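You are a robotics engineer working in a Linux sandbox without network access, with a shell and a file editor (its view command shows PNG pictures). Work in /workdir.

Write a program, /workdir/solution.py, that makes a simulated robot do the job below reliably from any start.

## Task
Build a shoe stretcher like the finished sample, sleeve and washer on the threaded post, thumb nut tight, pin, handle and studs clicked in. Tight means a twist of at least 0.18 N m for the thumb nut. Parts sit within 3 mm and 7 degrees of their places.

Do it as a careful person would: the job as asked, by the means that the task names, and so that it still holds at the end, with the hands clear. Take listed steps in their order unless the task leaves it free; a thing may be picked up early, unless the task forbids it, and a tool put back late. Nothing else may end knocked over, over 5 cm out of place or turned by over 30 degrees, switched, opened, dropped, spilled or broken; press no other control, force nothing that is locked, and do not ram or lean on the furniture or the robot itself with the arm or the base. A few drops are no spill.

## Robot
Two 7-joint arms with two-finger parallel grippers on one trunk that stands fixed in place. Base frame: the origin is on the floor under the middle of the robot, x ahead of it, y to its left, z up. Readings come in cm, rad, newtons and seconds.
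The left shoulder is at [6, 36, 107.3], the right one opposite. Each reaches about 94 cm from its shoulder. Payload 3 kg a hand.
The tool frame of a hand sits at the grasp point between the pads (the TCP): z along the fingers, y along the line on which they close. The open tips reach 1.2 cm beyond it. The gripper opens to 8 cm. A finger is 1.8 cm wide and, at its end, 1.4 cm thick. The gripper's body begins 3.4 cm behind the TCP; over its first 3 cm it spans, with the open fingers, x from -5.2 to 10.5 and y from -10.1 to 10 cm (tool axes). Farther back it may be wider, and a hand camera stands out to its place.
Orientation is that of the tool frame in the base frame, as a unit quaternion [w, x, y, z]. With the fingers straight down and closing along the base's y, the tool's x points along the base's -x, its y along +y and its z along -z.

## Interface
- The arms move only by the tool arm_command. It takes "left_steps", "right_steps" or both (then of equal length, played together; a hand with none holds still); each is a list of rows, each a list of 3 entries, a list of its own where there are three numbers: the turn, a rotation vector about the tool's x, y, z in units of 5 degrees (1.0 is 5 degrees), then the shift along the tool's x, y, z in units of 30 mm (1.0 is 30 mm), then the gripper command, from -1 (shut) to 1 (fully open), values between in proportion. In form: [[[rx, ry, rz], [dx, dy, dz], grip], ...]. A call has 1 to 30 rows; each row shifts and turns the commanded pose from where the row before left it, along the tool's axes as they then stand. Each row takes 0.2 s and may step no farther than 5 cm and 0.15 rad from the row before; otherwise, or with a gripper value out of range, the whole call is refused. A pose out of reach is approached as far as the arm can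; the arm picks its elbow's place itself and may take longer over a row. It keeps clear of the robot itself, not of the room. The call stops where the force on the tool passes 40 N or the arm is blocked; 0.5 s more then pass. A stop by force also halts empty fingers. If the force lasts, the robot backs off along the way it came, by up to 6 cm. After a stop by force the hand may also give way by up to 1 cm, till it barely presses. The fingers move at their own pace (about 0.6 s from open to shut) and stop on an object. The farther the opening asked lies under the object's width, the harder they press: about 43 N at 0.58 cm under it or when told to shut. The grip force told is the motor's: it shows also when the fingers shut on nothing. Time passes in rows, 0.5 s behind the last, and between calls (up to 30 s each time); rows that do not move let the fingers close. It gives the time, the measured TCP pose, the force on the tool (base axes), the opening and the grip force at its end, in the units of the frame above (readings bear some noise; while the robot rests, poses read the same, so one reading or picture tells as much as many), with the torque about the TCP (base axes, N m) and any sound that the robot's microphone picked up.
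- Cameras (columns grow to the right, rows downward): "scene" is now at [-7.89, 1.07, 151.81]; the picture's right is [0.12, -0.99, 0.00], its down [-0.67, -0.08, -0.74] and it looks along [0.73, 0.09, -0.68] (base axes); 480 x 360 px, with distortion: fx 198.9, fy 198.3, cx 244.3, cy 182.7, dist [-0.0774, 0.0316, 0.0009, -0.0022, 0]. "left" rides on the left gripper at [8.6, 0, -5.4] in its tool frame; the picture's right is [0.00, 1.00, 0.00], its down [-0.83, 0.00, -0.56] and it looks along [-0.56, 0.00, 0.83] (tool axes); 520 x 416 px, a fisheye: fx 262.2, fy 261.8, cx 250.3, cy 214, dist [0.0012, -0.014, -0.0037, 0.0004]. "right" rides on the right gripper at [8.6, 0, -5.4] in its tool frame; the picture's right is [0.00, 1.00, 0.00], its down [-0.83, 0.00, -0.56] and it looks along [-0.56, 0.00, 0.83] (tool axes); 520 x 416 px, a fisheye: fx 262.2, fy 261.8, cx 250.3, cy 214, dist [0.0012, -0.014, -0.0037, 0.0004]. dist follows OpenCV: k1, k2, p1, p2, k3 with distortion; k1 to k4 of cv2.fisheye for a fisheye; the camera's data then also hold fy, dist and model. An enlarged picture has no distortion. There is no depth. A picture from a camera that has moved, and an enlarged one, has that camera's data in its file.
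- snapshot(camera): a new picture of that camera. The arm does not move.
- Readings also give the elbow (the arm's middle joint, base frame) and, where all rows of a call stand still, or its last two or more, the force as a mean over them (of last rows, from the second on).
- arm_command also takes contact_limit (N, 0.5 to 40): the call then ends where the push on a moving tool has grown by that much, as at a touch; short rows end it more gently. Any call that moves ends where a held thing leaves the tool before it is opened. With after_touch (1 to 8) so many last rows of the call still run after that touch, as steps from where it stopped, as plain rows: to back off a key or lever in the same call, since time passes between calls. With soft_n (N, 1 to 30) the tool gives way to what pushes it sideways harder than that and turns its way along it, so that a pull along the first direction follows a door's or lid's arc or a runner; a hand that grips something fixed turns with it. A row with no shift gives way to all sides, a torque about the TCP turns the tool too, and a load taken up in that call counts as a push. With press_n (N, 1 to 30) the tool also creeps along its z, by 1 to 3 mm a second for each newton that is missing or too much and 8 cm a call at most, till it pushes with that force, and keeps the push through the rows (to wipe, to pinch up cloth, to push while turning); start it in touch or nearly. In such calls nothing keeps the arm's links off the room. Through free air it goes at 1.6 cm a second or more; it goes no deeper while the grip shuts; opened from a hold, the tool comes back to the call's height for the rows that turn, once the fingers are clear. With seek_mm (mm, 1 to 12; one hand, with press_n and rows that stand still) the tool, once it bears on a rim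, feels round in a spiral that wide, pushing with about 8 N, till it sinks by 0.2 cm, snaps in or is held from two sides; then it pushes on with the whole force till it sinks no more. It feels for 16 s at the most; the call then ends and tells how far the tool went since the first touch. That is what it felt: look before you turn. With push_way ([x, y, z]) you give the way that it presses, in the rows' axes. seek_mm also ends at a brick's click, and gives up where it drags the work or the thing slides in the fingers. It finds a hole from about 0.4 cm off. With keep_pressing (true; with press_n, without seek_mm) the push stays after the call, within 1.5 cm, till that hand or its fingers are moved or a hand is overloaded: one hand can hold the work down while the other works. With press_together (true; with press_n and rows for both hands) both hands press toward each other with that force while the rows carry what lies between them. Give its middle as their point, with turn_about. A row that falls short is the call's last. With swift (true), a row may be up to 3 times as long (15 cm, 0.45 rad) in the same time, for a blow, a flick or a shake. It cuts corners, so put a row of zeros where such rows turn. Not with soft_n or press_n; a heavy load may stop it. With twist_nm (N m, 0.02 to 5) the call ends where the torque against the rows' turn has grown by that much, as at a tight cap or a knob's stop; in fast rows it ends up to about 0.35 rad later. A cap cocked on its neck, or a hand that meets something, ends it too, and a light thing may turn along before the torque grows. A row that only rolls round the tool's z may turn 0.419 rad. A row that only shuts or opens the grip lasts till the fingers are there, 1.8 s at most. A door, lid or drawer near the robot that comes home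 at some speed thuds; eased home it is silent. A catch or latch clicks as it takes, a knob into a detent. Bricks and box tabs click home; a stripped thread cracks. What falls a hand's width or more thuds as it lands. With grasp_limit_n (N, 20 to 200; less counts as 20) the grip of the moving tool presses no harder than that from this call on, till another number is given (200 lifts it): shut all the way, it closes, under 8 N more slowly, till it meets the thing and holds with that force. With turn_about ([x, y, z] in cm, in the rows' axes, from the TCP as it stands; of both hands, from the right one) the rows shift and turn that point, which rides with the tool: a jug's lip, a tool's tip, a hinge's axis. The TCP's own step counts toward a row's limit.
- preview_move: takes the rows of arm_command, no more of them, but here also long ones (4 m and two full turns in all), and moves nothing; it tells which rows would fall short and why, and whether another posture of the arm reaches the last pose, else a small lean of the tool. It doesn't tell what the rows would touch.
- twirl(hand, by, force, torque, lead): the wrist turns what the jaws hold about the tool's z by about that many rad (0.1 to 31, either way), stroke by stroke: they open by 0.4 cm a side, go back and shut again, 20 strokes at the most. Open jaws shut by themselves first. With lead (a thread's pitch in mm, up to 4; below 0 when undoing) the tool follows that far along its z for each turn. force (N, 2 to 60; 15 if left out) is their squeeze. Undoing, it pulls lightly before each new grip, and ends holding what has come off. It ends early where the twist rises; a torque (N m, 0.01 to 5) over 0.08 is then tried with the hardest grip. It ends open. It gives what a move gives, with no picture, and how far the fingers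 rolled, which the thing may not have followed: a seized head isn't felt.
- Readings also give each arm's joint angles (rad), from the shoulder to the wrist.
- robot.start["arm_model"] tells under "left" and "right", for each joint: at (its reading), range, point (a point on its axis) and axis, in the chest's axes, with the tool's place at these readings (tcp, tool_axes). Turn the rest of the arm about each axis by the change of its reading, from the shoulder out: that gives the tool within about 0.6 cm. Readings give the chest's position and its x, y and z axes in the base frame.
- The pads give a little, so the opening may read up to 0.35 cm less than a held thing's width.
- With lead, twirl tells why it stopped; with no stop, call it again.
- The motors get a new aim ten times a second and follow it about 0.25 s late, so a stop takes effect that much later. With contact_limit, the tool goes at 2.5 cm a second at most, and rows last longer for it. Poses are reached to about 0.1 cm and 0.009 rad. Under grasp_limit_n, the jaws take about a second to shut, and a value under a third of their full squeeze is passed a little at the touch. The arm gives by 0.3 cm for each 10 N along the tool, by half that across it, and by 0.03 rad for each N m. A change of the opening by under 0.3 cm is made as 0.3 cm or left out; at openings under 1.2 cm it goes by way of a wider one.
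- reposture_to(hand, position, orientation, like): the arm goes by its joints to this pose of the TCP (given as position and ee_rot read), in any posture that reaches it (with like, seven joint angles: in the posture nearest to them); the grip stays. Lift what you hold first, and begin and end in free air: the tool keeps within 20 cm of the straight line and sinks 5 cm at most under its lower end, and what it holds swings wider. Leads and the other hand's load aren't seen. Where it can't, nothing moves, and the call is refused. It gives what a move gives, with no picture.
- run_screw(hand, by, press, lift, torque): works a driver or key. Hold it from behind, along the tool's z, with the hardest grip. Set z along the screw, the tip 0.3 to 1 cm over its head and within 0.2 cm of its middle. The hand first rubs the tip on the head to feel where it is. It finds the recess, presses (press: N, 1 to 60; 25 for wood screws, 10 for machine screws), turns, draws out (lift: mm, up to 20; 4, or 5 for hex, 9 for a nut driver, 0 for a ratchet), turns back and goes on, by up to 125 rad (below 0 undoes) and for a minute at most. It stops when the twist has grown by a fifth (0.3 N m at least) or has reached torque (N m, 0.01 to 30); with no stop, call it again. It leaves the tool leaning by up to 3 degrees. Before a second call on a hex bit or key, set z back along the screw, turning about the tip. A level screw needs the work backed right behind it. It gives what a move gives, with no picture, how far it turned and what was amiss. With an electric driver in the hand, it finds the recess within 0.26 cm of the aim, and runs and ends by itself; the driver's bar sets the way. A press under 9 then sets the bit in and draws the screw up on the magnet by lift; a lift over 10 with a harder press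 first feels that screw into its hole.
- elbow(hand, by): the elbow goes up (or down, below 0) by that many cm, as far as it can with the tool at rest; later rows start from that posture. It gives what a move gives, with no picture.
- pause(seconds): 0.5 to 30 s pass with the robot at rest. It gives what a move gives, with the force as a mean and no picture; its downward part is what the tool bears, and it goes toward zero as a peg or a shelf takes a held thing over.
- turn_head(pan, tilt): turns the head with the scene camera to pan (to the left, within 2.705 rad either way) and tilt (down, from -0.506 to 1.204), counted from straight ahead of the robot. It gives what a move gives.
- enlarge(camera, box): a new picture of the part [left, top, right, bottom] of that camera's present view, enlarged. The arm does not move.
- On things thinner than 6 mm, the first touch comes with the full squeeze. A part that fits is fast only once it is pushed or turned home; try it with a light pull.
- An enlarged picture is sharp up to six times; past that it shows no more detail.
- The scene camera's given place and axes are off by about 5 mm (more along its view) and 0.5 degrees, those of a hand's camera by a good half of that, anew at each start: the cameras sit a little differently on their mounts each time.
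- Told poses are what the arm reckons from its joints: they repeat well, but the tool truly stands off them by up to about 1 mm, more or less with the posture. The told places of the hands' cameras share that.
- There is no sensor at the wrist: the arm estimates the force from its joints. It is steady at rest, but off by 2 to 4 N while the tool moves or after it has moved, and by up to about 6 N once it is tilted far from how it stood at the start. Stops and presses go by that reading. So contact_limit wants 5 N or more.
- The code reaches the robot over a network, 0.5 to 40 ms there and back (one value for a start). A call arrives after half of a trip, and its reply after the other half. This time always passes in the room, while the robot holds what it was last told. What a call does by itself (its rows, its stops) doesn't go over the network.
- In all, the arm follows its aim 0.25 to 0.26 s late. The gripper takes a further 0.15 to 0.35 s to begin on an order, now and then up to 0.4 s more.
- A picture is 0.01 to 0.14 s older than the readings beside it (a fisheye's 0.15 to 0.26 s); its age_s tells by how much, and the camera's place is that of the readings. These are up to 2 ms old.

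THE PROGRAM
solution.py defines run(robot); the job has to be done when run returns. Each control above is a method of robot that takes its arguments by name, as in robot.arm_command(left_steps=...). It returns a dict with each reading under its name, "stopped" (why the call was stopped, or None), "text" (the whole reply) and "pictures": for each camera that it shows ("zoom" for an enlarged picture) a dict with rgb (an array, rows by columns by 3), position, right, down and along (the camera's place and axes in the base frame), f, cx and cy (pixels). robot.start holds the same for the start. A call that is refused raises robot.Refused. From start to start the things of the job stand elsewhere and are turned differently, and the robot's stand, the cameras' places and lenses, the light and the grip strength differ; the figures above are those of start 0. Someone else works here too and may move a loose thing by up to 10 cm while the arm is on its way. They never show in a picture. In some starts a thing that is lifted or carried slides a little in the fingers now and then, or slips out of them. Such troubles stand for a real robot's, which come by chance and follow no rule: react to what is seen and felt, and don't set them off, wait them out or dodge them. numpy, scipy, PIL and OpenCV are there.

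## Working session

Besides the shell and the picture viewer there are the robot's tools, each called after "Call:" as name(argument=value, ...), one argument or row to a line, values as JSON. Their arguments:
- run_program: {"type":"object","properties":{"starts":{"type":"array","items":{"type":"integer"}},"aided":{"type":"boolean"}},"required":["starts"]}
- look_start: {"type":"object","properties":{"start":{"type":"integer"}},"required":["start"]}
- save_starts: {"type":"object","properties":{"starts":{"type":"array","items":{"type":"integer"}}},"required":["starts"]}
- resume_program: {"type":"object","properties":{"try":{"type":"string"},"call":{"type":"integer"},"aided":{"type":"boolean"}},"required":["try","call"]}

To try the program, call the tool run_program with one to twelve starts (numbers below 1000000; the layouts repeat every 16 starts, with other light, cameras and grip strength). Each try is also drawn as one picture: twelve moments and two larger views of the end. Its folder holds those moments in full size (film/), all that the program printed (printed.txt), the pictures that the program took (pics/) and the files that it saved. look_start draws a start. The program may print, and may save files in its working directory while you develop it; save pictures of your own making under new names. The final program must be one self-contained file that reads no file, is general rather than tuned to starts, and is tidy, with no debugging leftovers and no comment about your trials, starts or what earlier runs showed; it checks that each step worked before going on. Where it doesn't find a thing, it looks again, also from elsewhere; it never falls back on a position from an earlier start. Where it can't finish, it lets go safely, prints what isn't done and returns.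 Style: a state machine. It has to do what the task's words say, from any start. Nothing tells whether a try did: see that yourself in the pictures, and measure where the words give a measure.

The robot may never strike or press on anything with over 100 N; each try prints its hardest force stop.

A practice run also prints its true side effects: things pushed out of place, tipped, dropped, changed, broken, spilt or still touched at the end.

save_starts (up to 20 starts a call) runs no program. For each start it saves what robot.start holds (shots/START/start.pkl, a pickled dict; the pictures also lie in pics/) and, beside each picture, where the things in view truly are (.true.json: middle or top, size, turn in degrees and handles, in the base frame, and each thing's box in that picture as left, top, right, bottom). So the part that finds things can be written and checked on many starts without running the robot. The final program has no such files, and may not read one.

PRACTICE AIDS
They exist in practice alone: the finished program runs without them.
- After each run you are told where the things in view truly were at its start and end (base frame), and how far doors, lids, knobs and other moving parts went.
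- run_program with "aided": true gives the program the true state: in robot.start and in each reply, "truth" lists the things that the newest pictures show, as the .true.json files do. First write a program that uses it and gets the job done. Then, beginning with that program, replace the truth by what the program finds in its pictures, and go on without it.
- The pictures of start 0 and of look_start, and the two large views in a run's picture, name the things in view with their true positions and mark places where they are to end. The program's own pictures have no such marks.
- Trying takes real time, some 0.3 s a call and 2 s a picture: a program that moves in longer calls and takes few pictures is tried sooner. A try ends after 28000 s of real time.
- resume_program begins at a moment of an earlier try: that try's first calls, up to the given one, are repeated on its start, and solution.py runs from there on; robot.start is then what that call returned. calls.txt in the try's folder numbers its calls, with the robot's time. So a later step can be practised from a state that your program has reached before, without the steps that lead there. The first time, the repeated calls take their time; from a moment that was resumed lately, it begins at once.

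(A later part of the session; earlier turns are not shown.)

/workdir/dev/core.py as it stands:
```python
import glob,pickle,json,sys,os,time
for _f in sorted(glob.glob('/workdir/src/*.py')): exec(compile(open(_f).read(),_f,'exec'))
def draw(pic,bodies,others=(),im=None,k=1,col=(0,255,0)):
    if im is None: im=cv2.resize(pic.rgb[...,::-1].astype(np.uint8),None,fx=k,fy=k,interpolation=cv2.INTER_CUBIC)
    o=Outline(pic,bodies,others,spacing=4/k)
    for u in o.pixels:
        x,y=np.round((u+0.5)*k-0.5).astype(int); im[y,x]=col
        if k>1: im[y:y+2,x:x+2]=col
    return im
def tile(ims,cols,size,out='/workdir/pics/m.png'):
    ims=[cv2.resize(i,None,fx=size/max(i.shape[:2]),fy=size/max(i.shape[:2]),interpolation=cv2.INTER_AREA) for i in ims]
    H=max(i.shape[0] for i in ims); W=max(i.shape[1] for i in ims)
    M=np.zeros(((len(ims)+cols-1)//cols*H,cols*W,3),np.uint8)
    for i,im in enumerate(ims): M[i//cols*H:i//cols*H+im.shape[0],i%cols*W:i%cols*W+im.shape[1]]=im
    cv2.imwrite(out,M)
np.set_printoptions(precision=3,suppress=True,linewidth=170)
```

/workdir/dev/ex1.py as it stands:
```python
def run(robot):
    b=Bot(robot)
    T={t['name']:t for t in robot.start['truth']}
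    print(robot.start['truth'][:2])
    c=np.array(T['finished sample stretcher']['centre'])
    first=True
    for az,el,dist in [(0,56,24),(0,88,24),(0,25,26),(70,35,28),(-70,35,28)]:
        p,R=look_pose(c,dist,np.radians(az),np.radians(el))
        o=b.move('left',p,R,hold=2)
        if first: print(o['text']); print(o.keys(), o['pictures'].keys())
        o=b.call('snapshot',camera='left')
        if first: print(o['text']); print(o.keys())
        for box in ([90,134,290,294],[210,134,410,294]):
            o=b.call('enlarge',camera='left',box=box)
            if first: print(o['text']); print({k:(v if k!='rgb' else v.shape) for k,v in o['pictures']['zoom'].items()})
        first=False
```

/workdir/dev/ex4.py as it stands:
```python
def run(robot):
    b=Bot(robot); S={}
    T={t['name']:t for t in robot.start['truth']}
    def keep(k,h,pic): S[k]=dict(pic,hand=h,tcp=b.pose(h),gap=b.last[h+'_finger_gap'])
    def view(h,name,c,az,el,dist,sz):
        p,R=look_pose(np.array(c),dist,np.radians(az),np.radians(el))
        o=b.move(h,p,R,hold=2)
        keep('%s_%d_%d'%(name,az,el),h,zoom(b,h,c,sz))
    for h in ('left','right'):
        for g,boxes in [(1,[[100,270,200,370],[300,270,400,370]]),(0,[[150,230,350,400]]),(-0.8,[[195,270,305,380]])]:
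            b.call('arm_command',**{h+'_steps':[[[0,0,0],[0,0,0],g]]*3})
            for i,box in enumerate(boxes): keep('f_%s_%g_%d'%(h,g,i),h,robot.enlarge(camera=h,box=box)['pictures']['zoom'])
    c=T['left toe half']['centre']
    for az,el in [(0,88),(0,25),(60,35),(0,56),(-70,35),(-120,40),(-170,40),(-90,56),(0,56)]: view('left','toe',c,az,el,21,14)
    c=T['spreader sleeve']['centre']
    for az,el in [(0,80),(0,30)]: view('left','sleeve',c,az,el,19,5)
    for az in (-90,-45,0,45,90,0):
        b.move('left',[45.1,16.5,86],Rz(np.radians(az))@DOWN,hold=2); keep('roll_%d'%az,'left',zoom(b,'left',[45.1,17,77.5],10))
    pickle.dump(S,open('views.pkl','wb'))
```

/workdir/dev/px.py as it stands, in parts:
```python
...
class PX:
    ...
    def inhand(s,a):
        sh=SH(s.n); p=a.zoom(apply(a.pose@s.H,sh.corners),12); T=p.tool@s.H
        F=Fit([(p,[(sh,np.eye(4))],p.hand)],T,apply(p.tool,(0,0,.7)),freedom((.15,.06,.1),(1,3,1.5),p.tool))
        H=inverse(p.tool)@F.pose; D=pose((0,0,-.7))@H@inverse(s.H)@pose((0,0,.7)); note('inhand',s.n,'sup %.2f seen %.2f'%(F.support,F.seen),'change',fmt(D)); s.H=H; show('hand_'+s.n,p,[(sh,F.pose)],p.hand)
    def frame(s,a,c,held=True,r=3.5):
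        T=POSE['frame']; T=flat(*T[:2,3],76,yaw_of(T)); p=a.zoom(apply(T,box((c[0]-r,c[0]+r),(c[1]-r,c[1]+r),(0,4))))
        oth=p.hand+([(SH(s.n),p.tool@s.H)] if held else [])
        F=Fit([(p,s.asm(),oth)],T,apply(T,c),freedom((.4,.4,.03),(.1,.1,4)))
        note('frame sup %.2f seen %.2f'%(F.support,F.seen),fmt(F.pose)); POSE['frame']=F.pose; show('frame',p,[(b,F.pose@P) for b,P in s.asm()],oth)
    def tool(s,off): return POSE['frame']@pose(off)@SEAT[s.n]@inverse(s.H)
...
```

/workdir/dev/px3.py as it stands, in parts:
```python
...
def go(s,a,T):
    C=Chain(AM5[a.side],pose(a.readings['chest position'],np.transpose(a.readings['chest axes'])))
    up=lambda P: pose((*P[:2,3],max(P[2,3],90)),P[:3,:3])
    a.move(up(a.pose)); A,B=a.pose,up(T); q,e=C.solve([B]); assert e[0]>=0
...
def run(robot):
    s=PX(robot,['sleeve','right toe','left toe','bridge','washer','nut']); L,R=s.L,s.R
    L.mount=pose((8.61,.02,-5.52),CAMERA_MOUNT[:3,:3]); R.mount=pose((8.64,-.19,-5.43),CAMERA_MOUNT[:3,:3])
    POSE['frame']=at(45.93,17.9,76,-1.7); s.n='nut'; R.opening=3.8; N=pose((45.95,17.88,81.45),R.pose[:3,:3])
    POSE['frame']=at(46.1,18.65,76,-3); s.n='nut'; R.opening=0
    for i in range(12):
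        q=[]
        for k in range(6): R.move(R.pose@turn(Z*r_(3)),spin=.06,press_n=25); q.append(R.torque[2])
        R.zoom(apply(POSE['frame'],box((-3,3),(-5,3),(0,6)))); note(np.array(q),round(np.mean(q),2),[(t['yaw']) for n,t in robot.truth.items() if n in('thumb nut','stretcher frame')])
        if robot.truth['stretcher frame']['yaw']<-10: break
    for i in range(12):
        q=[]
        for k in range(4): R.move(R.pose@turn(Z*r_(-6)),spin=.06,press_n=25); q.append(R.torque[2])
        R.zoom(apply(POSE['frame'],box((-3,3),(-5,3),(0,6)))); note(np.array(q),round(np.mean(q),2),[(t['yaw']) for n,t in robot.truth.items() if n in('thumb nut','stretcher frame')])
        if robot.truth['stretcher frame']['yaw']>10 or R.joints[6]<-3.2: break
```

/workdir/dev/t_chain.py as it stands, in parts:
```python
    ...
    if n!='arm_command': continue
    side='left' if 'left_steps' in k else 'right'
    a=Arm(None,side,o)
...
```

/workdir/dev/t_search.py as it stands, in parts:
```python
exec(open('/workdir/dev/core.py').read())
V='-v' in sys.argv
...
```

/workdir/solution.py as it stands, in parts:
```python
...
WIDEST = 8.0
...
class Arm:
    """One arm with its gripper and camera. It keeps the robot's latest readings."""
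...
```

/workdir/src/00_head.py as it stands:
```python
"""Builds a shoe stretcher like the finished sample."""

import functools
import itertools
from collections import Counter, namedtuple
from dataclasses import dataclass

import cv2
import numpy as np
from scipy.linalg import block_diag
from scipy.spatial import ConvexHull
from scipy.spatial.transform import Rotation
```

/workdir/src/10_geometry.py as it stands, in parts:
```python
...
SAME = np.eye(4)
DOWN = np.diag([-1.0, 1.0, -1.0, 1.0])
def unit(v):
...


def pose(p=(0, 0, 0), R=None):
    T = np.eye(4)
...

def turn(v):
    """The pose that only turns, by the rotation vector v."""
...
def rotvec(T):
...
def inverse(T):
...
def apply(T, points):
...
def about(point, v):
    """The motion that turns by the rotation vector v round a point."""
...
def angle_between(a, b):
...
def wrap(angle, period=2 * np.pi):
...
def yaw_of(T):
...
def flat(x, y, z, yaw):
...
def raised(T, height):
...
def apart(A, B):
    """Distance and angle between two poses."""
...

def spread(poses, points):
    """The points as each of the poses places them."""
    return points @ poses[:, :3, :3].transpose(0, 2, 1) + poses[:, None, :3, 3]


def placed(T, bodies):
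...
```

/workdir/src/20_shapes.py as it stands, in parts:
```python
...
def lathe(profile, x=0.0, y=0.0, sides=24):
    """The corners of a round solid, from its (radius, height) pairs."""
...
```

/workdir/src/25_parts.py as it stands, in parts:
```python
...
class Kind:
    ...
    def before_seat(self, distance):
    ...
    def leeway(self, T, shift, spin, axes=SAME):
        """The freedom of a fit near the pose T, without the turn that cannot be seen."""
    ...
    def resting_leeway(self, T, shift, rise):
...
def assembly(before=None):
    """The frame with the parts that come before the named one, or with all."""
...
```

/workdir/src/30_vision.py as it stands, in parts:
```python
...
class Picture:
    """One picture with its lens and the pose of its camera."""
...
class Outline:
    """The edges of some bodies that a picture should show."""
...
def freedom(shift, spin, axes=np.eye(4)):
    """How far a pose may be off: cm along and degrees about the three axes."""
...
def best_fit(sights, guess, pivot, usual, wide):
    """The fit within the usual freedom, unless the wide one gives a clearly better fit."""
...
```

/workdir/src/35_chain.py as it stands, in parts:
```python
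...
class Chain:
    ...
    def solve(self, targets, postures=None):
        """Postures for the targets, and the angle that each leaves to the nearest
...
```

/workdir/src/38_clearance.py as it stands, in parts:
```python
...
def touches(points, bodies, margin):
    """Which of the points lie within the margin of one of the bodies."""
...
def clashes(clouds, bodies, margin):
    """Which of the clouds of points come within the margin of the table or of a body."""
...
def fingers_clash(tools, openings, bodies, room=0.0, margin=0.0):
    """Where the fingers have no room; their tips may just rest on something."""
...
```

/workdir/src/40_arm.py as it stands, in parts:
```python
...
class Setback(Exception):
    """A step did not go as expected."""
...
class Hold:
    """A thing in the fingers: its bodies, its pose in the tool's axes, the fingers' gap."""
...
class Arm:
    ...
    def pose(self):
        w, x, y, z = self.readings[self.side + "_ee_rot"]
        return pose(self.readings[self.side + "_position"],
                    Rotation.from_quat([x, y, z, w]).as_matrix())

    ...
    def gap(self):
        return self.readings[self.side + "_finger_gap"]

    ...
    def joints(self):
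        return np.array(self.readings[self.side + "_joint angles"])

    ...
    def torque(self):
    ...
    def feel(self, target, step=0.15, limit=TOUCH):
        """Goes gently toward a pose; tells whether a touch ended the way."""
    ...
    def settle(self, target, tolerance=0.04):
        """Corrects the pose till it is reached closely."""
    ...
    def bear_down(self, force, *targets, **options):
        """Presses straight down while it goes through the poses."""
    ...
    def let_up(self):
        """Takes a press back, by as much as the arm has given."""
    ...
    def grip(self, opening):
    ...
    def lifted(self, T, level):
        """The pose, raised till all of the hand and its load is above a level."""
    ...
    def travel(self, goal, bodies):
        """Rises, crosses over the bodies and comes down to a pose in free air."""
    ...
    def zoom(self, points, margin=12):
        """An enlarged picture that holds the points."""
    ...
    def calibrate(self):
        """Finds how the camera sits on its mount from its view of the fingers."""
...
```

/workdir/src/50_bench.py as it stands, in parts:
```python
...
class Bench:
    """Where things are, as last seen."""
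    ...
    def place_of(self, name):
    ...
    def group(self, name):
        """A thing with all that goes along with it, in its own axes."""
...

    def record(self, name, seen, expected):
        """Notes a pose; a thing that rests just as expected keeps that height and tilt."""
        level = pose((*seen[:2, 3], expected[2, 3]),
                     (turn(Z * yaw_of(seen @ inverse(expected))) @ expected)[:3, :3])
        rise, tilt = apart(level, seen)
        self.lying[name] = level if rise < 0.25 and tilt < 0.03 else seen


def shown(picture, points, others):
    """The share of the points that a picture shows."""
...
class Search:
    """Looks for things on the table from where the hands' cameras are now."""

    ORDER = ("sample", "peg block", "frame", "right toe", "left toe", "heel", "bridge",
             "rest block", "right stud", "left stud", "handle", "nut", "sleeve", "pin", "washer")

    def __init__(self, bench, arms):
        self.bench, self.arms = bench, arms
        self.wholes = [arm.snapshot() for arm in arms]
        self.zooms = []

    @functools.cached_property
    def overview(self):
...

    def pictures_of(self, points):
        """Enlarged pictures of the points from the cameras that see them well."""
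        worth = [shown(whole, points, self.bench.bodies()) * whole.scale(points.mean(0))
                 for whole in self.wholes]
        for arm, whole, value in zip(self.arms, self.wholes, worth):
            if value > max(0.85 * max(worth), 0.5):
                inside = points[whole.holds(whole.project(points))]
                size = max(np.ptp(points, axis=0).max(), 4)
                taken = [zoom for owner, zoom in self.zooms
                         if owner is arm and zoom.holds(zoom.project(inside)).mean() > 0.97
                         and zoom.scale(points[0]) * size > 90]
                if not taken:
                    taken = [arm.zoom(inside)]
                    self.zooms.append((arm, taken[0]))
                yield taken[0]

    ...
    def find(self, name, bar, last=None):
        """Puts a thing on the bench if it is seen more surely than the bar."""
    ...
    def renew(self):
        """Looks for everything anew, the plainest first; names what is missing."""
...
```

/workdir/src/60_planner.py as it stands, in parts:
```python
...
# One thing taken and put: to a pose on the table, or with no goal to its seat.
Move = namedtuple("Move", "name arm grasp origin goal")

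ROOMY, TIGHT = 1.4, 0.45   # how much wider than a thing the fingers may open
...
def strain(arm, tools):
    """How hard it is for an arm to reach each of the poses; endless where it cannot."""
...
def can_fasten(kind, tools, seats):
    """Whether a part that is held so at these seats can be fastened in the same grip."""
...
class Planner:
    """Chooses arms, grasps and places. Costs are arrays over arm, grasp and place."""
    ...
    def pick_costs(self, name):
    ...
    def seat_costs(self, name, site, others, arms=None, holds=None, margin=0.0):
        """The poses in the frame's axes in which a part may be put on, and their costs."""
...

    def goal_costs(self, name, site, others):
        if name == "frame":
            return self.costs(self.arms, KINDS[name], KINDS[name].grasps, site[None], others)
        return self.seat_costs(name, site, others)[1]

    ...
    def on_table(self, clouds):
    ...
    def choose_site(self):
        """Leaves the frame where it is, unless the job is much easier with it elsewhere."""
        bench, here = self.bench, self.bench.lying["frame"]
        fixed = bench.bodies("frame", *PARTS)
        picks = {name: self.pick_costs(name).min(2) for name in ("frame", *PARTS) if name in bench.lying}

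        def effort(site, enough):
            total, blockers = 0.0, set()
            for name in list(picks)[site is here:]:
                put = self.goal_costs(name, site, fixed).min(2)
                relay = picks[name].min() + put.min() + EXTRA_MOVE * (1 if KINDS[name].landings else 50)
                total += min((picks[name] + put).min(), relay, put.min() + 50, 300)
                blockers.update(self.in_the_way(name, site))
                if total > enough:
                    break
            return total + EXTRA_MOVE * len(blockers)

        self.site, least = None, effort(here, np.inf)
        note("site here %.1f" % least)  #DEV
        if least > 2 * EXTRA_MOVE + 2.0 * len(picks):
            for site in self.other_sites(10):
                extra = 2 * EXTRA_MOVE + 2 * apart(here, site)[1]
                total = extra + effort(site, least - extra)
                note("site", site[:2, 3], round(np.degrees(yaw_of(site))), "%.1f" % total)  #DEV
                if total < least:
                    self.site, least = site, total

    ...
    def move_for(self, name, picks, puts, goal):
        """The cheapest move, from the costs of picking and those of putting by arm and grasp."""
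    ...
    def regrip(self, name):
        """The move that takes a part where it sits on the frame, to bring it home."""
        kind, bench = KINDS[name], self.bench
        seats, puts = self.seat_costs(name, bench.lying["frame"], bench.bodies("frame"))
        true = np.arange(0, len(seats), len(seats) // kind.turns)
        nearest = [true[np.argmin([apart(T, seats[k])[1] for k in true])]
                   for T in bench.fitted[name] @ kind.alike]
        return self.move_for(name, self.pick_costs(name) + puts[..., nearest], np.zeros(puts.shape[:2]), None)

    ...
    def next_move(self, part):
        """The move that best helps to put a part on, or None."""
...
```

```bash
cd /workdir && cat > src/80_job.py <<'E'

# ---------------------------------------------------------------- the job

ATTEMPTS = 12                 # moves and searches allowed for one part
SURVEY_SHIFTS = ((0, 0, 0), (-5, -9, -3), (-2, 8, 3), (-9, 0, 2))
# Where to try next, along the tool's x and y, when a part lands on a rim.
NUDGES = ((0, 0), (0.17, 0), (-0.17, 0), (0, 0.16), (0, -0.16), (0.33, 0), (-0.33, 0),
          (0.18, 0.16), (-0.18, -0.16), (0.18, -0.16), (-0.18, 0.16))
TIGHT_TWIST, LEAST_TWIST = 0.27, 0.21


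class Job:
    """The state machine. Each state is a method that returns the next one."""

    def __init__(self, robot):
        readings = dict(robot.start)
        self.arms = [Arm(robot, side, readings) for side in ("left", "right")]
        self.bench = Bench()
        self.planner = Planner(self.bench, self.arms)
        self.todo, self.attempts = list(PARTS), 0
        self.shifts = itertools.cycle(SURVEY_SHIFTS)
        self.arm = self.arms[0]
        self.move = None       # the move under way
        self.frame = None      # the frame's pose as the working hand last saw it
        self.seat = None       # where in the frame's axes the held part is to go
        self.twists, self.nut_tight = [], False

    def run(self):
        state = self.begin
        while state:
            note("==", state.__name__)  #DEV
            try:
                state = state()
            except Setback as setback:
                print(f"{state.__name__}: {setback}")
                note("SETBACK", setback)  #DEV
                self.attempts += 1
                state = self.recover if self.attempts < ATTEMPTS else self.finish

    # ---- states

    def begin(self):
        for arm in self.arms:
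            arm.calibrate()
        return self.find_sample

    def find_sample(self):
        """Looks from high up for the sample, which tells where the work lies."""
        self.work_with(self.arms[0])
        for y, x in itertools.product((18, 32, 4), (60, 46, 72)):
            self.arm.travel(pose((x, y, TABLE + 32)) @ DOWN, [])
            if Search(self.bench, [self.arm]).find("sample", 0.72):
                return self.survey
        raise Setback("the sample is not to be seen")

    def survey(self):
        """Looks over the table with both hands, each time from other places."""
        bench, shift = self.bench, next(self.shifts)
        for arm in sorted(self.arms, key=lambda arm: arm is not self.arm):
            x, y, z = bench.lying["sample"][:3, 3] + (-14, -1.5 if arm.side == "left" else -45.5, 24)
            arm.opening = WIDEST
            arm.travel(pose(np.add((min(x, 76), y, z), shift)) @ DOWN, bench.bodies())
            if not arm.calibrated:
                arm.calibrate()
        missing = Search(bench, self.arms).renew()
        needed = KINDS if bench.extent is None and self.attempts < 2 else ("frame", self.todo[0])
        if lacking := [name for name in missing if name in needed]:
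            raise Setback("not found: " + ", ".join(lacking))
        if bench.extent is None:
            bench.measure_extent()
            self.planner.choose_site()
        return self.choose

    def choose(self):
        self.attempts += 1
        if not self.todo or self.attempts > ATTEMPTS:
            return self.finish
        part = self.todo[0]
        if part not in self.bench.lying and part not in self.bench.fitted:
            return self.survey
        move = self.planner.next_move(part)
        if move is None:
            self.planner.choose_site()
            move = self.planner.next_move(part)
        if move is None:
            raise Setback(f"there is no way to put the {part} on")
        self.move = move
        self.work_with(move.arm)
        return self.fetch

    def fetch(self):
        """Looks closely at a thing and takes hold of it."""
        name, arm, grasp, expected, goal = self.move
        bench, points = self.bench, apply(expected, KINDS[name].shape.points[::3])
        arm.opening = self.free_opening(expected @ grasp.tool, grasp.width)
        pictures = self.observe(arm.lifted(expected @ grasp.tool, points[:, 2].max() + 0.8), points)
        if name in bench.fitted:
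            self.locate_frame(pictures, points.mean(0))
        seen = self.locate(name, expected, pictures)
        if apart(seen @ grasp.tool, expected @ grasp.tool)[0] > 0.8:
            return self.choose
        self.move = self.move._replace(origin=seen)
        self.take(seen)
        if name in bench.fitted:
            self.seat = nearest(pose(self.kind.seat) @ self.kind.alike, bench.fitted[name])
            return self.insert if self.kind.way[2] else self.slide
        return self.present if goal is None else self.set_down

    def set_down(self):
        let_go, resting = self.move.goal
        self.put(let_go)
        self.bench.lying[self.move.name] = resting
        if self.move.name == "frame":
            self.planner.site = None
        self.locate(self.move.name, resting, [self.arm.zoom(apply(resting, self.kind.shape.corners))])
        return self.choose

    def present(self):
        """Brings the held part to the frame and looks closely at both."""
        kind, arm = self.kind, self.arm
        self.frame = self.bench.lying["frame"]
        self.seat = self.planner.seat_for(self.move.name, arm)
        entrance = self.frame @ kind.before_seat(kind.entry / 2)
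        hover = arm.lifted(self.tool_at(kind.entry + 1.0), TABLE + 0.4)
        self.locate_frame(self.observe(hover, self.frame_points(entrance, 4.5)), entrance[:3, 3])
        self.look_in_hand(0.03)
        return self.insert if kind.way[2] else self.slide

    def insert(self):
        """Lowers the held part onto its pegs or into its hole."""
        kind, arm = self.kind, self.arm
        self.bench.fit(self.move.name, self.seat)
        for nudge in NUDGES:
            aside = pose(nudge @ np.array([np.cross(Z, arm.pose[:3, 1]), arm.pose[:3, 1]]))
            arm.settle(aside @ self.tool_at(min(self.way_left, kind.entry + 0.25)))
            depth = self.free_depth()
            note("  aligned", (inverse(self.frame @ self.seat) @ arm.pose @ arm.hold.pose)[:3, 3], "depth %.2f" % depth)  #DEV
            arm.feel(aside @ self.tool_at(depth - 0.05))
            note("  down", (inverse(self.frame @ self.seat) @ arm.pose @ arm.hold.pose)[:3, 3], arm.force)  #DEV
            if self.way_left < kind.loose + 0.1:
                if kind.fastening and can_fasten(kind, arm.pose, self.seat):
                    return self.tighten if kind.fastening == "thread" else self.press
                return self.release
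            arm.move(raised(arm.pose, 0.35), step=0.3)
            self.look_in_hand(0.03)
        raise Setback(f"the {self.move.name} does not go on")

    def slide(self):
        """Pushes the held part along the rail up to the stop, just above the table."""
        arm = self.arm
        self.bench.fit(self.move.name, self.seat)
        arm.settle(raised(self.tool_at(min(self.way_left, self.kind.entry + 0.4)), 0.05))
        for lift in (0.05, 0.15, -0.02):
            arm.feel(raised(self.tool_at(-0.25), lift), step=0.35)
            note("  slid", (inverse(self.frame @ self.seat) @ arm.pose @ arm.hold.pose)[:3, 3], arm.force)  #DEV
            if self.way_left < 0.05:
                return self.release
        raise Setback(f"the {self.move.name} does not slide home")

    def press(self):
        """Presses the held part in till it clicks."""
        for force in (16, 25):
            self.arm.bear_down(force, *[self.arm.pose] * 8)
            note("  pressed", force, "%.2f" % self.way_left, self.arm.force)  #DEV
            if self.fastened:
                break
        self.arm.let_up()
        return self.release if self.fastened else self.push

    def push(self):
        """Pushes a part in with shut fingertips, where it slid in the grip."""
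        arm = self.arm
        self.let_go()
        arm.grip(0)
        tip = (0.85 * np.clip(-8 * arm.pose[2, 0], -1, 1), 0, 1.2)
        top = apply(self.frame @ self.seat, Z * (self.kind.shape.high[2] - 0.1))
        target = pose(top - apply(arm.pose, tip)) @ arm.pose
        arm.settle(raised(target, min(arm.pose[2, 3] - target[2, 3], 1.5)))
        arm.feel(target)
        arm.bear_down(29, *[arm.pose] * 10)
        arm.let_up()
        arm.move(arm.lifted(arm.pose, CLEAR))
        return self.check

    def tighten(self):
        """Runs the nut down by half turns, pressing so that the frame stays put."""
        arm, start = self.arm, self.arm.pose
        heights = []
        while not self.nut_tight:
            heights.append(self.way_left)
            note("  nut left %.2f" % self.way_left, "frame", self.frame[:3, 3], "%.1f" % np.degrees(yaw_of(self.frame)), "tcp", arm.pose[:3, 3])  #DEV
            if len(heights) > 24 or (len(heights) > 5 and heights[-6] - heights[-1] < 0.1):
                raise Setback("the nut does not go down")
            self.nut_tight = self.snug() if heights[-1] < 0.17 else self.spin()
            arm.let_up()
            if not self.nut_tight:
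                self.grip_nut_anew(start)
        return self.release

    def release(self):
        self.let_go()
        return self.check if self.fastened else self.choose

    def check(self):
        """Sees whether the part sits where it belongs."""
        name, kind = self.move.name, self.kind
        expected = self.frame @ self.seat
        pictures = [self.arm.zoom(self.frame_points(expected @ pose(kind.shape.middle), 6.0))]
        self.locate_frame(pictures, expected[:3, 3])
        expected = self.frame @ self.seat
        seen = self.locate(name, expected, pictures, kind.leeway(
            expected, 0.04 + 0.2 * np.abs(kind.way), (0.7, 0.7, 12 if name == "nut" else 2), self.frame))
        left = kind.way_left(inverse(self.frame) @ seen)
        askew = apart(seen, expected)[1] if kind.turns < 12 else angle_between(seen[:3, 2], Z)
        note("CHECK", name, "left %.2f askew %.1f" % (left, np.degrees(askew)), self.fastened)  #DEV
        if left < 0.2 and askew < np.radians(5.5) and self.fastened:
            self.bench.fit(name, self.seat)
            self.todo.remove(name)
            self.attempts = 0
            for arm in self.arms:
                arm.heard = ""
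        return self.choose

    def recover(self):
        self.free_hand()
        return self.survey if "sample" in self.bench.lying else self.find_sample

    def finish(self):
        with contextlib.suppress(Setback):
            self.free_hand()
        for arm in sorted(self.arms, key=lambda arm: arm is not self.arm):
            with contextlib.suppress(Setback):
                arm.travel(arm.parking, self.bench.bodies())
        print("Not done: " + ", ".join(self.todo) if self.todo else "The shoe stretcher is built.")

    # ---- the move under way

    @property
    def kind(self):
        return KINDS[self.move.name]

    @property
    def way_left(self):
        return self.kind.way_left(inverse(self.frame) @ self.arm.pose @ self.arm.hold.pose)

    @property
    def fastened(self):
        if self.kind.fastening == "click":
            return any(word in arm.heard for arm in self.arms for word in ("snap", "click"))
        return self.kind.fastening is None or self.nut_tight

    def tool_at(self, distance):
        """The tool's pose that has the held part at a distance before its seat."""
        return (self.frame @ pose(np.multiply(self.kind.way, distance)) @ self.seat
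                @ inverse(self.arm.hold.pose))

    def free_depth(self):
        """How near to its seat the fingers can bring the held part."""
        depths = np.linspace(0, self.kind.loose, 7)
        blocked = fingers_clash(np.array([self.tool_at(depth - 0.1) for depth in depths]),
                                np.full(7, self.arm.gap + TIGHT), self.bench.bodies(self.move.name))
        return depths[min(blocked.sum(), 6)]

    def free_opening(self, tool, width):
        """The widest useful opening for which the fingers have room."""
        openings = width + np.array([TIGHT, 0.7, 1.0, ROOMY])
        blocked = fingers_clash(np.array([raised(tool, 0.15)] * 4), openings + 0.3,
                                self.bench.bodies(self.move.name))
        return min(openings[max(3 - blocked.sum(), 0)], WIDEST)

    # ---- looking

    def frame_points(self, place, reach):
        """Points on the frame and its parts near a place."""
        points = np.vstack([apply(T, shape.points[::3])
                            for shape, T in placed(self.frame, self.bench.group("frame"))])
        return points[np.linalg.norm(points[:, :2] - place[:2, 3], axis=1) < reach]

    def vantage(self, hover, points):
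        """A pose near another from which the camera sees the points well, at a new angle."""
        arm, middle = self.arm, points.mean(0)
        tools = np.array([pose(shift) @ arm.lifted(hover, CLEAR)
                          for shift in lathe([(3, 0), (6, 0), (9, 0)], sides=8)])
        tools = tools[np.isfinite(strain(arm, tools))
                      & ~clashes(spread(tools, HAND_POINTS), self.bench.bodies(), 2.0)]

        def worth(T):
            picture = arm.aim(arm.lens, T)
            sight = picture.camera[:3, 3] - middle
            parallax = angle_between(sight, (hover @ arm.mount)[:3, 3] - middle)
            return shown(picture, points[::3], []) ** 2 * (min(parallax, 0.7) + unit(sight)[2])

        return max(tools, key=worth, default=arm.lifted(hover, CLEAR))

    def observe(self, hover, points):
        """Goes to a pose by way of a second view, with a picture of the points from each."""
        pictures = []
        for T in (self.vantage(hover, points), hover):
            self.arm.travel(T, self.bench.bodies(self.move.name if self.arm.hold else None))
            pictures.append(self.arm.zoom(points))
        return pictures

    def locate(self, name, expected, pictures, usual=None):
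        """Finds a thing near where it is expected, and notes it on the bench."""
        bench, kind = self.bench, KINDS[name]
        sights = [(picture, bench.group(name), picture.hand + bench.bodies(name)) for picture in pictures]
        if usual is None:
            usual = (kind.leeway(expected, 0.2, 3) if name in bench.fitted
                     else kind.resting_leeway(expected, 0.3, 0.1))
        fit = best_fit(sights, expected, apply(expected, kind.shape.middle), usual,
                       kind.leeway(expected, 0.6, min(7, 30 / kind.shape.radius)))
        note("  see", name, "sup %.2f seen %.2f" % (fit.support, fit.seen), fit.pose[:3, 3], "moved", (fit.pose - expected)[:3, 3], np.degrees(rotvec(fit.pose @ inverse(expected))).round(1))  #DEV
        show("see_" + name, sights, fit.pose)  #DEV
        if fit.support < 0.52:
            bench.unfit(name, expected)
            raise Setback(f"the {name} is not where it was expected")
        if name in bench.fitted:
            bench.fit(name, inverse(self.frame) @ fit.pose)
        else:
            bench.record(name, fit.pose, expected)
        return fit.pose

    def locate_frame(self, pictures, pivot):
        """Finds the frame, with the parts that are done, near where it last was."""
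        bench, kind, expected = self.bench, KINDS["frame"], self.bench.lying["frame"]
        others = bench.bodies("frame", self.move.name)
        if self.move.name in bench.fitted:
            others.append((self.kind.shape, bench.place_of(self.move.name)))
        sights = [(picture, assembly(self.todo[0]), picture.hand + picture.load + others)
                  for picture in pictures]
        guess = expected if len(pictures) > 1 else self.frame
        rise = 0.1 if len(pictures) > 1 else 0.01
        fit = best_fit(sights, guess, pivot, kind.leeway(guess, (0.25, 0.25, rise), (0.15, 0.15, 1.5)),
                       kind.leeway(guess, (0.9, 0.9, rise), (0.15, 0.15, 7)))
        note("  frame sup %.2f seen %.2f" % (fit.support, fit.seen), fit.pose[:3, 3], "moved", (fit.pose - guess)[:3, 3], np.degrees(rotvec(fit.pose @ inverse(guess))).round(1))  #DEV
        show("frame", sights, fit.pose)  #DEV
        if fit.support < 0.48:
            raise Setback("the frame is not where it was")
        self.frame = fit.pose
        bench.lying["frame"] = flat(*fit.pose[:2, 3], TABLE, yaw_of(fit.pose))

    def look_in_hand(self, doubt):
        """Sees how the held thing sits in the fingers; it may have slid."""
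        arm, kind, hold = self.arm, self.kind, self.arm.hold
        picture = arm.zoom(apply(arm.pose @ hold.pose, kind.shape.corners), margin=16)
        tool, guess = picture.tool, picture.tool @ hold.pose
        sights = [(picture, hold.group, picture.hand + self.bench.bodies(self.move.name))]
        fit = best_fit(sights, guess, apply(tool, Z * PAD_MIDDLE),
                       kind.leeway(guess, (doubt, doubt, 0.03), 20 * doubt, tool),
                       kind.leeway(guess, (0.35, 0.08, 0.35), (2, 8, 3), tool))
        note("  in hand sup %.2f seen %.2f" % (fit.support, fit.seen), "moved", (inverse(tool) @ fit.pose - hold.pose)[:3, 3], np.degrees(rotvec(inverse(tool) @ fit.pose @ inverse(hold.pose))).round(1), "gap", arm.gap)  #DEV
        show("hand", sights, fit.pose)  #DEV
        if fit.support < 0.42:
            raise Setback(f"the {self.move.name} does not sit in the fingers as it should")
        hold.pose = inverse(tool) @ fit.pose

    # ---- handling

    def work_with(self, arm):
        """Gets the other arm out of the way."""
        for other in self.arms:
            if other is not arm and apart(other.pose, other.parking)[0] > 3:
                other.travel(other.parking, self.bench.bodies())
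        self.arm = arm

    def take(self, place):
        """Comes down on a thing and grips it."""
        arm, grasp = self.arm, self.move.grasp
        tool = place @ grasp.tool
        arm.settle(raised(tool, arm.pose[2, 3] - tool[2, 3]), 0.08)
        arm.feel(raised(tool, -0.15 * grasp.shallow), step=0.15 if grasp.shallow else 0.3)
        if arm.pose[2, 3] > tool[2, 3] + 0.3:
            raise Setback(f"the fingers met something above the {self.move.name}")
        self.close_on(place)
        self.look_in_hand(0.08)

    def close_on(self, place):
        """Shuts the fingers, which centre the thing and square it between them."""
        arm, grasp = self.arm, self.move.grasp
        arm.grip(0)
        if not -0.55 < arm.gap - grasp.width < 0.4 or arm.gap < 0.15:
            raise Setback(f"the fingers did not close on the {self.move.name}")
        off = inverse(arm.pose) @ place @ grasp.tool
        note("  closed, off", off[:3, 3], "gap", arm.gap, "of", grasp.width)  #DEV
        arm.hold = Hold(self.bench.group(self.move.name), pose(off[:3, 3] * (1, 0, 1))
                        @ turn(rotvec(off) * Y) @ inverse(grasp.tool), arm.gap)

    def put(self, place):
        """Sets the held thing down gently and lets go."""
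        arm = self.arm
        above = max(TABLE + 3.0 - apply(place, self.kind.shape.corners)[:, 2].min(), 1.0)
        arm.travel(raised(place, above) @ inverse(arm.hold.pose), self.bench.bodies(self.move.name))
        with contextlib.suppress(Setback):
            self.look_in_hand(0.03)
        tool = place @ inverse(arm.hold.pose)
        arm.settle(raised(tool, above - 0.4))
        arm.feel(raised(tool, -0.05), step=0.2)
        self.let_go()

    def let_go(self):
        """Opens the fingers as far as there is room and draws the hand up."""
        arm = self.arm
        arm.hold = None
        arm.grip(self.free_opening(arm.pose, arm.gap + 0.08))
        arm.move(arm.lifted(arm.pose, CLEAR), step=1.2)

    def free_hand(self):
        """Empties the working hand safely and raises it."""
        arm = self.arm
        if arm.hold:
            name, origin = self.move.name, self.move.origin
            engaged = name in self.bench.fitted and self.way_left < self.kind.entry - 0.3
            if not engaged and apart(arm.pose @ arm.hold.pose, origin)[0] > 0.5:
                self.bench.unfit(name, origin)
                self.put(origin)
        if arm.opening == 0:
            self.let_go()
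        arm.move(arm.lifted(arm.pose, CLEAR), step=1.2)

    # ---- the nut

    def spin(self):
        """Turns the nut quickly by half a turn, while it is still well above its seat."""
        arm = self.arm
        arm.bear_down(16, *[arm.pose] * 3)
        arm.bear_down(16, arm.pose @ turn(Z * np.pi / 2), arm.pose @ turn(Z * np.pi),
                      spin=0.15, twist_nm=0.3)
        self.twists.append(arm.torque[2])
        note("  spun", arm.torque, arm.force, arm.pose[:3, 3])  #DEV
        return False

    def snug(self):
        """Turns the nut in small steps by up to half a turn; tells whether it is tight.
        One reading of the twist is too rough, so the last few are set against the earlier ones."""
        arm, turned, twist, yaw = self.arm, 0.0, 0.0, yaw_of(self.frame)
        arm.bear_down(26, *[arm.pose] * 3)
        while turned < np.pi - 0.1:
            step = np.radians(15 if twist < 0.08 else 7.5)
            arm.bear_down(26, arm.pose @ turn(Z * step), spin=0.07)
            turned += step
            self.twists.append(arm.torque[2])
            twist = np.mean(self.twists[-4:]) - np.median(self.twists[:-8] or [0.0])
            note("  twist %.2f mean %.2f" % (arm.torque[2], twist), arm.force, arm.pose[:3, 3], arm.gap)  #DEV
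            if twist > TIGHT_TWIST:
                return True
            if twist > 0.08:
                self.locate_frame([arm.zoom(self.frame_points(self.frame, 7.0))], self.frame[:3, 3])
                if abs(wrap(yaw_of(self.frame) - yaw)) > np.radians(5):
                    if twist < LEAST_TWIST:
                        raise Setback("the frame turns along with the nut")
                    return True
        return False

    def grip_nut_anew(self, start):
        """Opens, rolls the hand back, sees how far down the nut is and grips it again."""
        arm, grasp = self.arm, self.move.grasp
        arm.feel(pose((*start[:2, 3], arm.pose[2, 3]), arm.pose[:3, :3]))
        arm.hold = None
        arm.grip(grasp.width + ROOMY)
        back = wrap(yaw_of(start @ inverse(arm.pose)) - np.pi / 2) + np.pi / 2
        arm.move(arm.pose @ turn(-Z * back / 2), arm.pose @ turn(-Z * back), spin=0.4)
        pictures = [arm.zoom(self.frame_points(self.frame, 3.5))]
        self.locate_frame(pictures, self.frame[:3, 3])
        felt = inverse(self.frame) @ arm.pose @ inverse(grasp.tool)
        expected = self.frame @ flat(0, 0, felt[2, 3], yaw_of(felt))
        seen = self.locate("nut", expected, pictures, freedom((0.02, 0.02, 0.2), (0.3, 0.3, 10)))
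        height = max(seen[2, 3], self.frame[2, 3] + self.kind.seat[2]) + grasp.tool[2, 3]
        arm.settle(pose((*seen[:2, 3], height), start[:3, :3]), 0.12)
        self.close_on(pose(seen[:3, 3], (arm.pose @ inverse(grasp.tool))[:3, :3]))


def run(robot):
    Job(robot).run()
E
python3 - <<'E'
f='src/00_head.py'; s=open(f).read()
s=s.replace("import functools","import contextlib\nimport functools").replace("Counter, namedtuple","namedtuple")
open(f,'w').write(s)
f='src/10_geometry.py'; s=open(f).read()
s=s.replace("def spread(",'''def nearest(poses, T):
    """Of the poses, the one that is turned least from T."""
    return min(poses, key=lambda P: apart(P, T)[1])


def spread(''')
open(f,'w').write(s)
f='src/50_bench.py'; s=open(f).read()
s=s.replace('''    def record(self''','''    def fit(self, name, T):
        self.lying.pop(name, None)
        self.fitted[name] = T

    def unfit(self, name, T):
        self.fitted.pop(name, None)
        self.lying[name] = T

    def measure_extent(self):
        """The table reaches at least as far as the things on it, in the sample's axes."""
        bodies = placed(inverse(self.lying["sample"]), self.bodies("backdrop"))
        corners = np.vstack([apply(T, shape.corners)[:, :2] for shape, T in bodies])
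        self.extent = corners.min(0), np.array([0.0, corners[:, 1].max()])

    def record(self''')
open(f,'w').write(s)
f='src/60_planner.py'; s=open(f).read()
s=s.replace('''    def goal_costs(''','''    def seat_for(self, name, arm):
        """The best of the poses in which the part that an arm holds may be put on."""
        hold = Grasp(inverse(arm.hold.pose), arm.gap, 0.0, False)
        seats, costs = self.seat_costs(name, self.bench.lying["frame"], self.bench.bodies(name, "frame"),
                                       [arm], [hold], margin=-0.12)
        if not np.isfinite(costs.min()):
            raise Setback(f"the {name} cannot be put on as it is held")
        return seats[costs.argmin()]

    def goal_costs(''')
s=s.replace('''        nearest = [true[np.argmin([apart(T, seats[k])[1] for k in true])]
                   for T in bench.fitted[name] @ kind.alike]
        return self.move_for(name, self.pick_costs(name) + puts[..., nearest], np.zeros(puts.shape[:2]), None)''','''        ends = [min(true, key=lambda k, T=T: apart(T, seats[k])[1])
                for T in bench.fitted[name] @ kind.alike]
        return self.move_for(name, self.pick_costs(name) + puts[..., ends], np.zeros(puts.shape[:2]), None)''')
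open(f,'w').write(s)
E
cat > dev/hooks.py <<'E'
import pickle, time, traceback
np.set_printoptions(precision=2, suppress=True, linewidth=200)
_LOG=[]; _N=[0]; _T=[0]; _LINES=[]; _S=[0]
def note(*a):
    _LINES.append('[%d %.0fs] '%(_N[0],_T[0])+' '.join(str(x) for x in a))
def show(name,sights,T):
    ims=[]
    for pic,bodies,others in sights:
        im=pic.rgb[...,::-1].astype(np.uint8).copy()
        for u in Outline(pic,placed(T,bodies),others,spacing=5).pixels:
            x,y=np.round(u).astype(int); im[y,x]=(0,255,0); im[y,x+1]=(0,255,0)
        ims.append(cv2.resize(im,(520,520)))
    cv2.imwrite('o_%03d_%s.jpg'%(_N[0],name.replace(' ','')),np.hstack(ims),[1,92])
class Spy:
    def __init__(s,r): s.r=r; s.start=r.start; s.Refused=r.Refused; s.truth={}; s.keep(r.start); _LOG.append(('start',{},s.pack(r.start))); s.last=''
    def keep(s,o):
        for t in o.get('truth',[]): s.truth[t['name']]=t
    def pack(s,o): return dict(o,pictures={c:dict(p,rgb=cv2.imencode('.jpg',p['rgb'],[1,97])[1]) for c,p in o.get('pictures',{}).items()})
    def __getattr__(s,n):
        def f(**k):
            _N[0]+=1
            try: o=getattr(s.r,n)(**k)
            except s.Refused as e: note('REFUSED',n,e); _LOG.append((n,k,str(e))); raise
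            _LOG.append((n,k,s.pack(o))); s.keep(o); _T[0]=o.get('time',_T[0])
            if n not in('enlarge','snapshot','preview_move'):
                x=[l.split(';')[0].replace('the force on the tool changed by as much as was asked','touch') for l in o['text'].split('\n') if not l.startswith(('time','left_','right_','chest','head','stops so far')) and 'joints allow' not in l]
                if x: note('  >',' | '.join(x))
            return o
        return f
_run=run
def run(robot):
    t=time.time()
    try: _run(Spy(robot))
    except Exception: note(traceback.format_exc()); print(traceback.format_exc()[-600:])
    note('real %.0f s, cpu %.0f s'%(time.time()-t,time.process_time()))
    open('notes.txt','w').write('\n'.join(_LINES)+'\n'); pickle.dump(_LOG,open('log.pkl','wb')); print(_LINES[-1])
E
cat > dev/mock.py <<'E'
"""Kinematic mock: perfect sight, no physics. mock.py [-v] layouts (>=16: jittered)"""
exec(open('/workdir/dev/core.py').read())
V='-v' in sys.argv; OUT=[]
np.set_printoptions(precision=1)
def note(*a):
    if V and not str(a[0]).startswith(('==','  ','CHECK')): print(*a)
    if a[0]=='plan': OUT.append('%s:%s%d%s(%s)'%(a[1].replace('right ','R').replace('left ','L')[:5],a[2][0].upper(),a[4],'' if a[7] is None else '>%.0f,%.0f'%tuple(a[7][:2]),a[5][5:]))
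    if a[0]=='SETBACK': OUT.append('!!'+str(a[1]))
    if str(a[0]).startswith('site here'): OUT.append(a[0])
def show(*a): pass
NAMES={'stretcher frame':'frame','finished sample stretcher':'sample','peg block':'peg block','rest block':'rest block','bridge plate':'bridge','left toe half':'left toe','right toe half':'right toe','stretcher heel':'heel','thumb nut':'nut','stretcher handle':'handle'}
def world(s):
    W={}
    for f in glob.glob('/workdir/shots/%d/pics/*.true.json'%s):
        for t in json.load(open(f))['things']:
            n=NAMES.get(t['name'],'sleeve' if 'sleeve' in t['name'] else None)
            if not n: continue
            R=turn(Z*np.radians(t['yaw']))@(turn(X*np.radians(t['tilt'])) if n=='handle' else SAME)
            T=pose(t['centre'])@R@pose(-KINDS[n].shape.middle)
            T[2,3]={'bridge':77.2,'handle':76.8 if t['tilt']>45 else 81.2}.get(n,76); W[n]=T
    if 'sample' not in W: W['sample']=pose({8:(91,14.5,76),10:(71,9.5,76)}[s])
    if s==9: W['handle']=pose((68.24,-11.05,78.24),Rotation.from_matrix([[-.04,.56,-.83],[-.87,-.43,-.24],[-.49,.71,.5]]).as_matrix())
    for n,k in(('washer',0),('pin',0),('right stud',0),('left stud',1)): W[n]=W['peg block']@HOMES[n][k][1]
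    return W
def jitter(s):
    r=np.random.default_rng(s); W=world(s%16); d=np.array([r.choice([61,66,71,76,81,86,91])-W['sample'][0,3],r.choice([5,10,15,20,25])+4.5-W['sample'][1,3],0])
    W={n:pose(d)@T for n,T in W.items()}; B=Bench(); B.lying=W; B.measure_extent(); P=Planner(B,[])
    for n in('frame','sleeve','nut','heel','left toe','right toe','handle'):
        if n=='handle' and W[n][2,3]>77: continue
        for i in range(30):
            c=apply(W[n],KINDS[n].shape.middle); a=r.uniform(-3,3) if n in('heel','handle','nut') else r.uniform(-.15,.15)+np.pi*(n=='frame')*(r.random()<.2)
            T=pose((*r.uniform(-6,6,2),0))@about(c,Z*a)@W[n]; p=apply(T,KINDS[n].shape.points)
            if P.on_table(p[None])[0] and not touches(p,B.bodies(n),1.5).any(): W[n]=T; break
    return W
class Robot:
    class Refused(Exception): pass
    def __init__(s,k):
        s.start=pickle.load(open('/workdir/shots/%d/start.pkl'%(k%16),'rb')); s.W=world(k) if k<16 else jitter(k); s.t=0; s.bad=set()
    def arm_command(s,**k):
        j=s.job; a=j.arms[0] if 'left_steps' in k else j.arms[1]; T=a.pose; q=a.joints; rows=k[a.side+'_steps']; path=[]
        for r,d,g in rows:
            assert np.linalg.norm(d)*3<5 and np.radians(np.linalg.norm(r)*5)<(.419 if np.abs(r[:2]+d).max()<1e-6 else .15),(r,d)
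            T=T@pose(np.array(d)*3)@turn(np.radians(r)*5); path.append(T)
        path=np.array(path)
        for P in path[::-1][::4][::-1]:
            (q,),(e,)=a.chain.solve([P],[q])
            if e<0: s.bad.add('reach %s %s'%(a.side,j.move and j.move.name))
        oth=[(KINDS[n].shape,P) for n,P in s.W.items() if not(j.move and n==j.move.name)]+[(BACKDROP,s.W['sample'])]
        if clashes(spread(path,HAND_POINTS),oth,.2).any(): s.bad.add('HAND %s'%(j.move and j.move.name))
        if fingers_clash(path,np.full(len(path),a.gap),oth,margin=-.1).any(): s.bad.add('FINGER %s'%(j.move and j.move.name))
        s.t+=.5+.2*len(rows); x,y,z,w=Rotation.from_matrix(T[:3,:3]).as_quat(); gap=(g+1)*4 if g>-1 else j.move.grasp.width
        if a.hold: s.W[j.move.name]=T@a.hold.pose
        return {a.side+'_position':T[:3,3],a.side+'_ee_rot':[w,x,y,z],a.side+'_joint angles':q,a.side+'_finger_gap':gap,'stopped':None,'text':'heard: snap' if 'press_n' in k else ''}
Arm.calibrate=lambda s:None
Arm.snapshot=lambda s:Picture(s.robot.start['pictures'][s.side])
Arm.zoom=lambda s,*a,**k:None
Search.__init__=lambda s,b,a:s.__dict__.update(bench=b,W=a[0].robot.W)
def _find(s,n,bar,last=None): s.bench.lying[n]=s.W[n]; return True
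Search.find=_find
def _loc(s,n,e,p,u=None):
    s.arm.robot.W[n]=e
    return e
Job.locate=_loc; Job.look_in_hand=lambda s,d:None
Job.locate_frame=lambda s,p,v:setattr(s,'frame',s.bench.lying['frame'])
def _snug(s): s.spin(); return len(s.twists)>1
Job.snug=_snug
import io
for k in [int(a) for a in sys.argv[1:] if a[0]!='-']:
    R=Robot(k); R.job=Job(R); OUT.clear(); t=time.time()
    with contextlib.redirect_stdout(sys.stdout if V else io.StringIO()): R.job.run()
    o=[x for i,x in enumerate(OUT) if x not in OUT[:i]]
    if '-q' in sys.argv: o=[x for x in o if '>' in x or '!' in x or 'site' in x]
    print(k,'TODO %s'%R.job.todo[:1] if R.job.todo else 'ok','%.0fs cpu %.0f'%(R.t,time.time()-t),R.bad or '',' '.join(o),flush=True)
E
timeout 550 python3 dev/mock.py 5 -v 2>&1 | tail -30
```

```text
Traceback (most recent call last):
  File "/workdir/dev/mock.py", line 69, in <module>
    R=Robot(k); R.job=Job(R); OUT.clear(); t=time.time()
  File "/workdir/dev/mock.py", line 38, in __init__
    s.start=pickle.load(open('/workdir/shots/%d/start.pkl'%(k%16),'rb')); s.W=world(k) if k<16 else jitter(k); s.t=0; s.bad=set()
                                                                              ~~~~~^^^
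  File "/workdir/dev/mock.py", line 23, in world
    for n,k in(('washer',0),('pin',0),('right stud',0),('left stud',1)): W[n]=W['peg block']@HOMES[n][k][1]
                                                                              ~^^^^^^^^^^^^^
KeyError: 'peg block'
```

```bash
cd /workdir && python3 - <<'E'
f='dev/mock.py'; s=open(f).read()
s=s.replace("            if not n: continue\n","            if 'lock pin' in t['name']: W.setdefault('peg block',flat(*t['centre'][:2],76,np.radians(t['yaw']))@pose((2,0,0)))\n            if not n: continue\n")
open(f,'w').write(s)
E
timeout 550 python3 dev/mock.py 5 -v 2>&1 | tail -30
```

```text
site here 13.2
plan sleeve right grasp 0 cost 0.1 to None
plan right toe left grasp 1 cost 1.0 to None
plan left toe right grasp 13 cost 2.9 to None
plan bridge left grasp 0 cost 1.4 to None
plan washer left grasp 1 cost 0.7 to None
plan nut left grasp 0 cost 0.9 to None
plan heel left grasp 6 cost 0.5 to None
plan pin right grasp 0 cost 0.4 to None
plan handle left grasp 12 cost 6.6 to [ 48.5 -14.8  76.8]
plan handle left grasp 7 cost 6.0 to None
plan handle left grasp 0 cost 0.3 to None
plan right stud right grasp 0 cost 0.4 to None
plan left stud right grasp 0 cost 0.6 to None
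The shoe stretcher is built.
5 ok 338s cpu 19  site here 13.2 sleev:R0(0.1) Rtoe:L1(1.0) Ltoe:R13(2.9) bridg:L0(1.4) washe:L1(0.7) nut:L0(0.9) heel:L6(0.5) pin:R0(0.4) handl:L12>49,-15(6.6) handl:L7(6.0) handl:L0(0.3) Rstud:R0(0.4) Lstud:R0(0.6)
```

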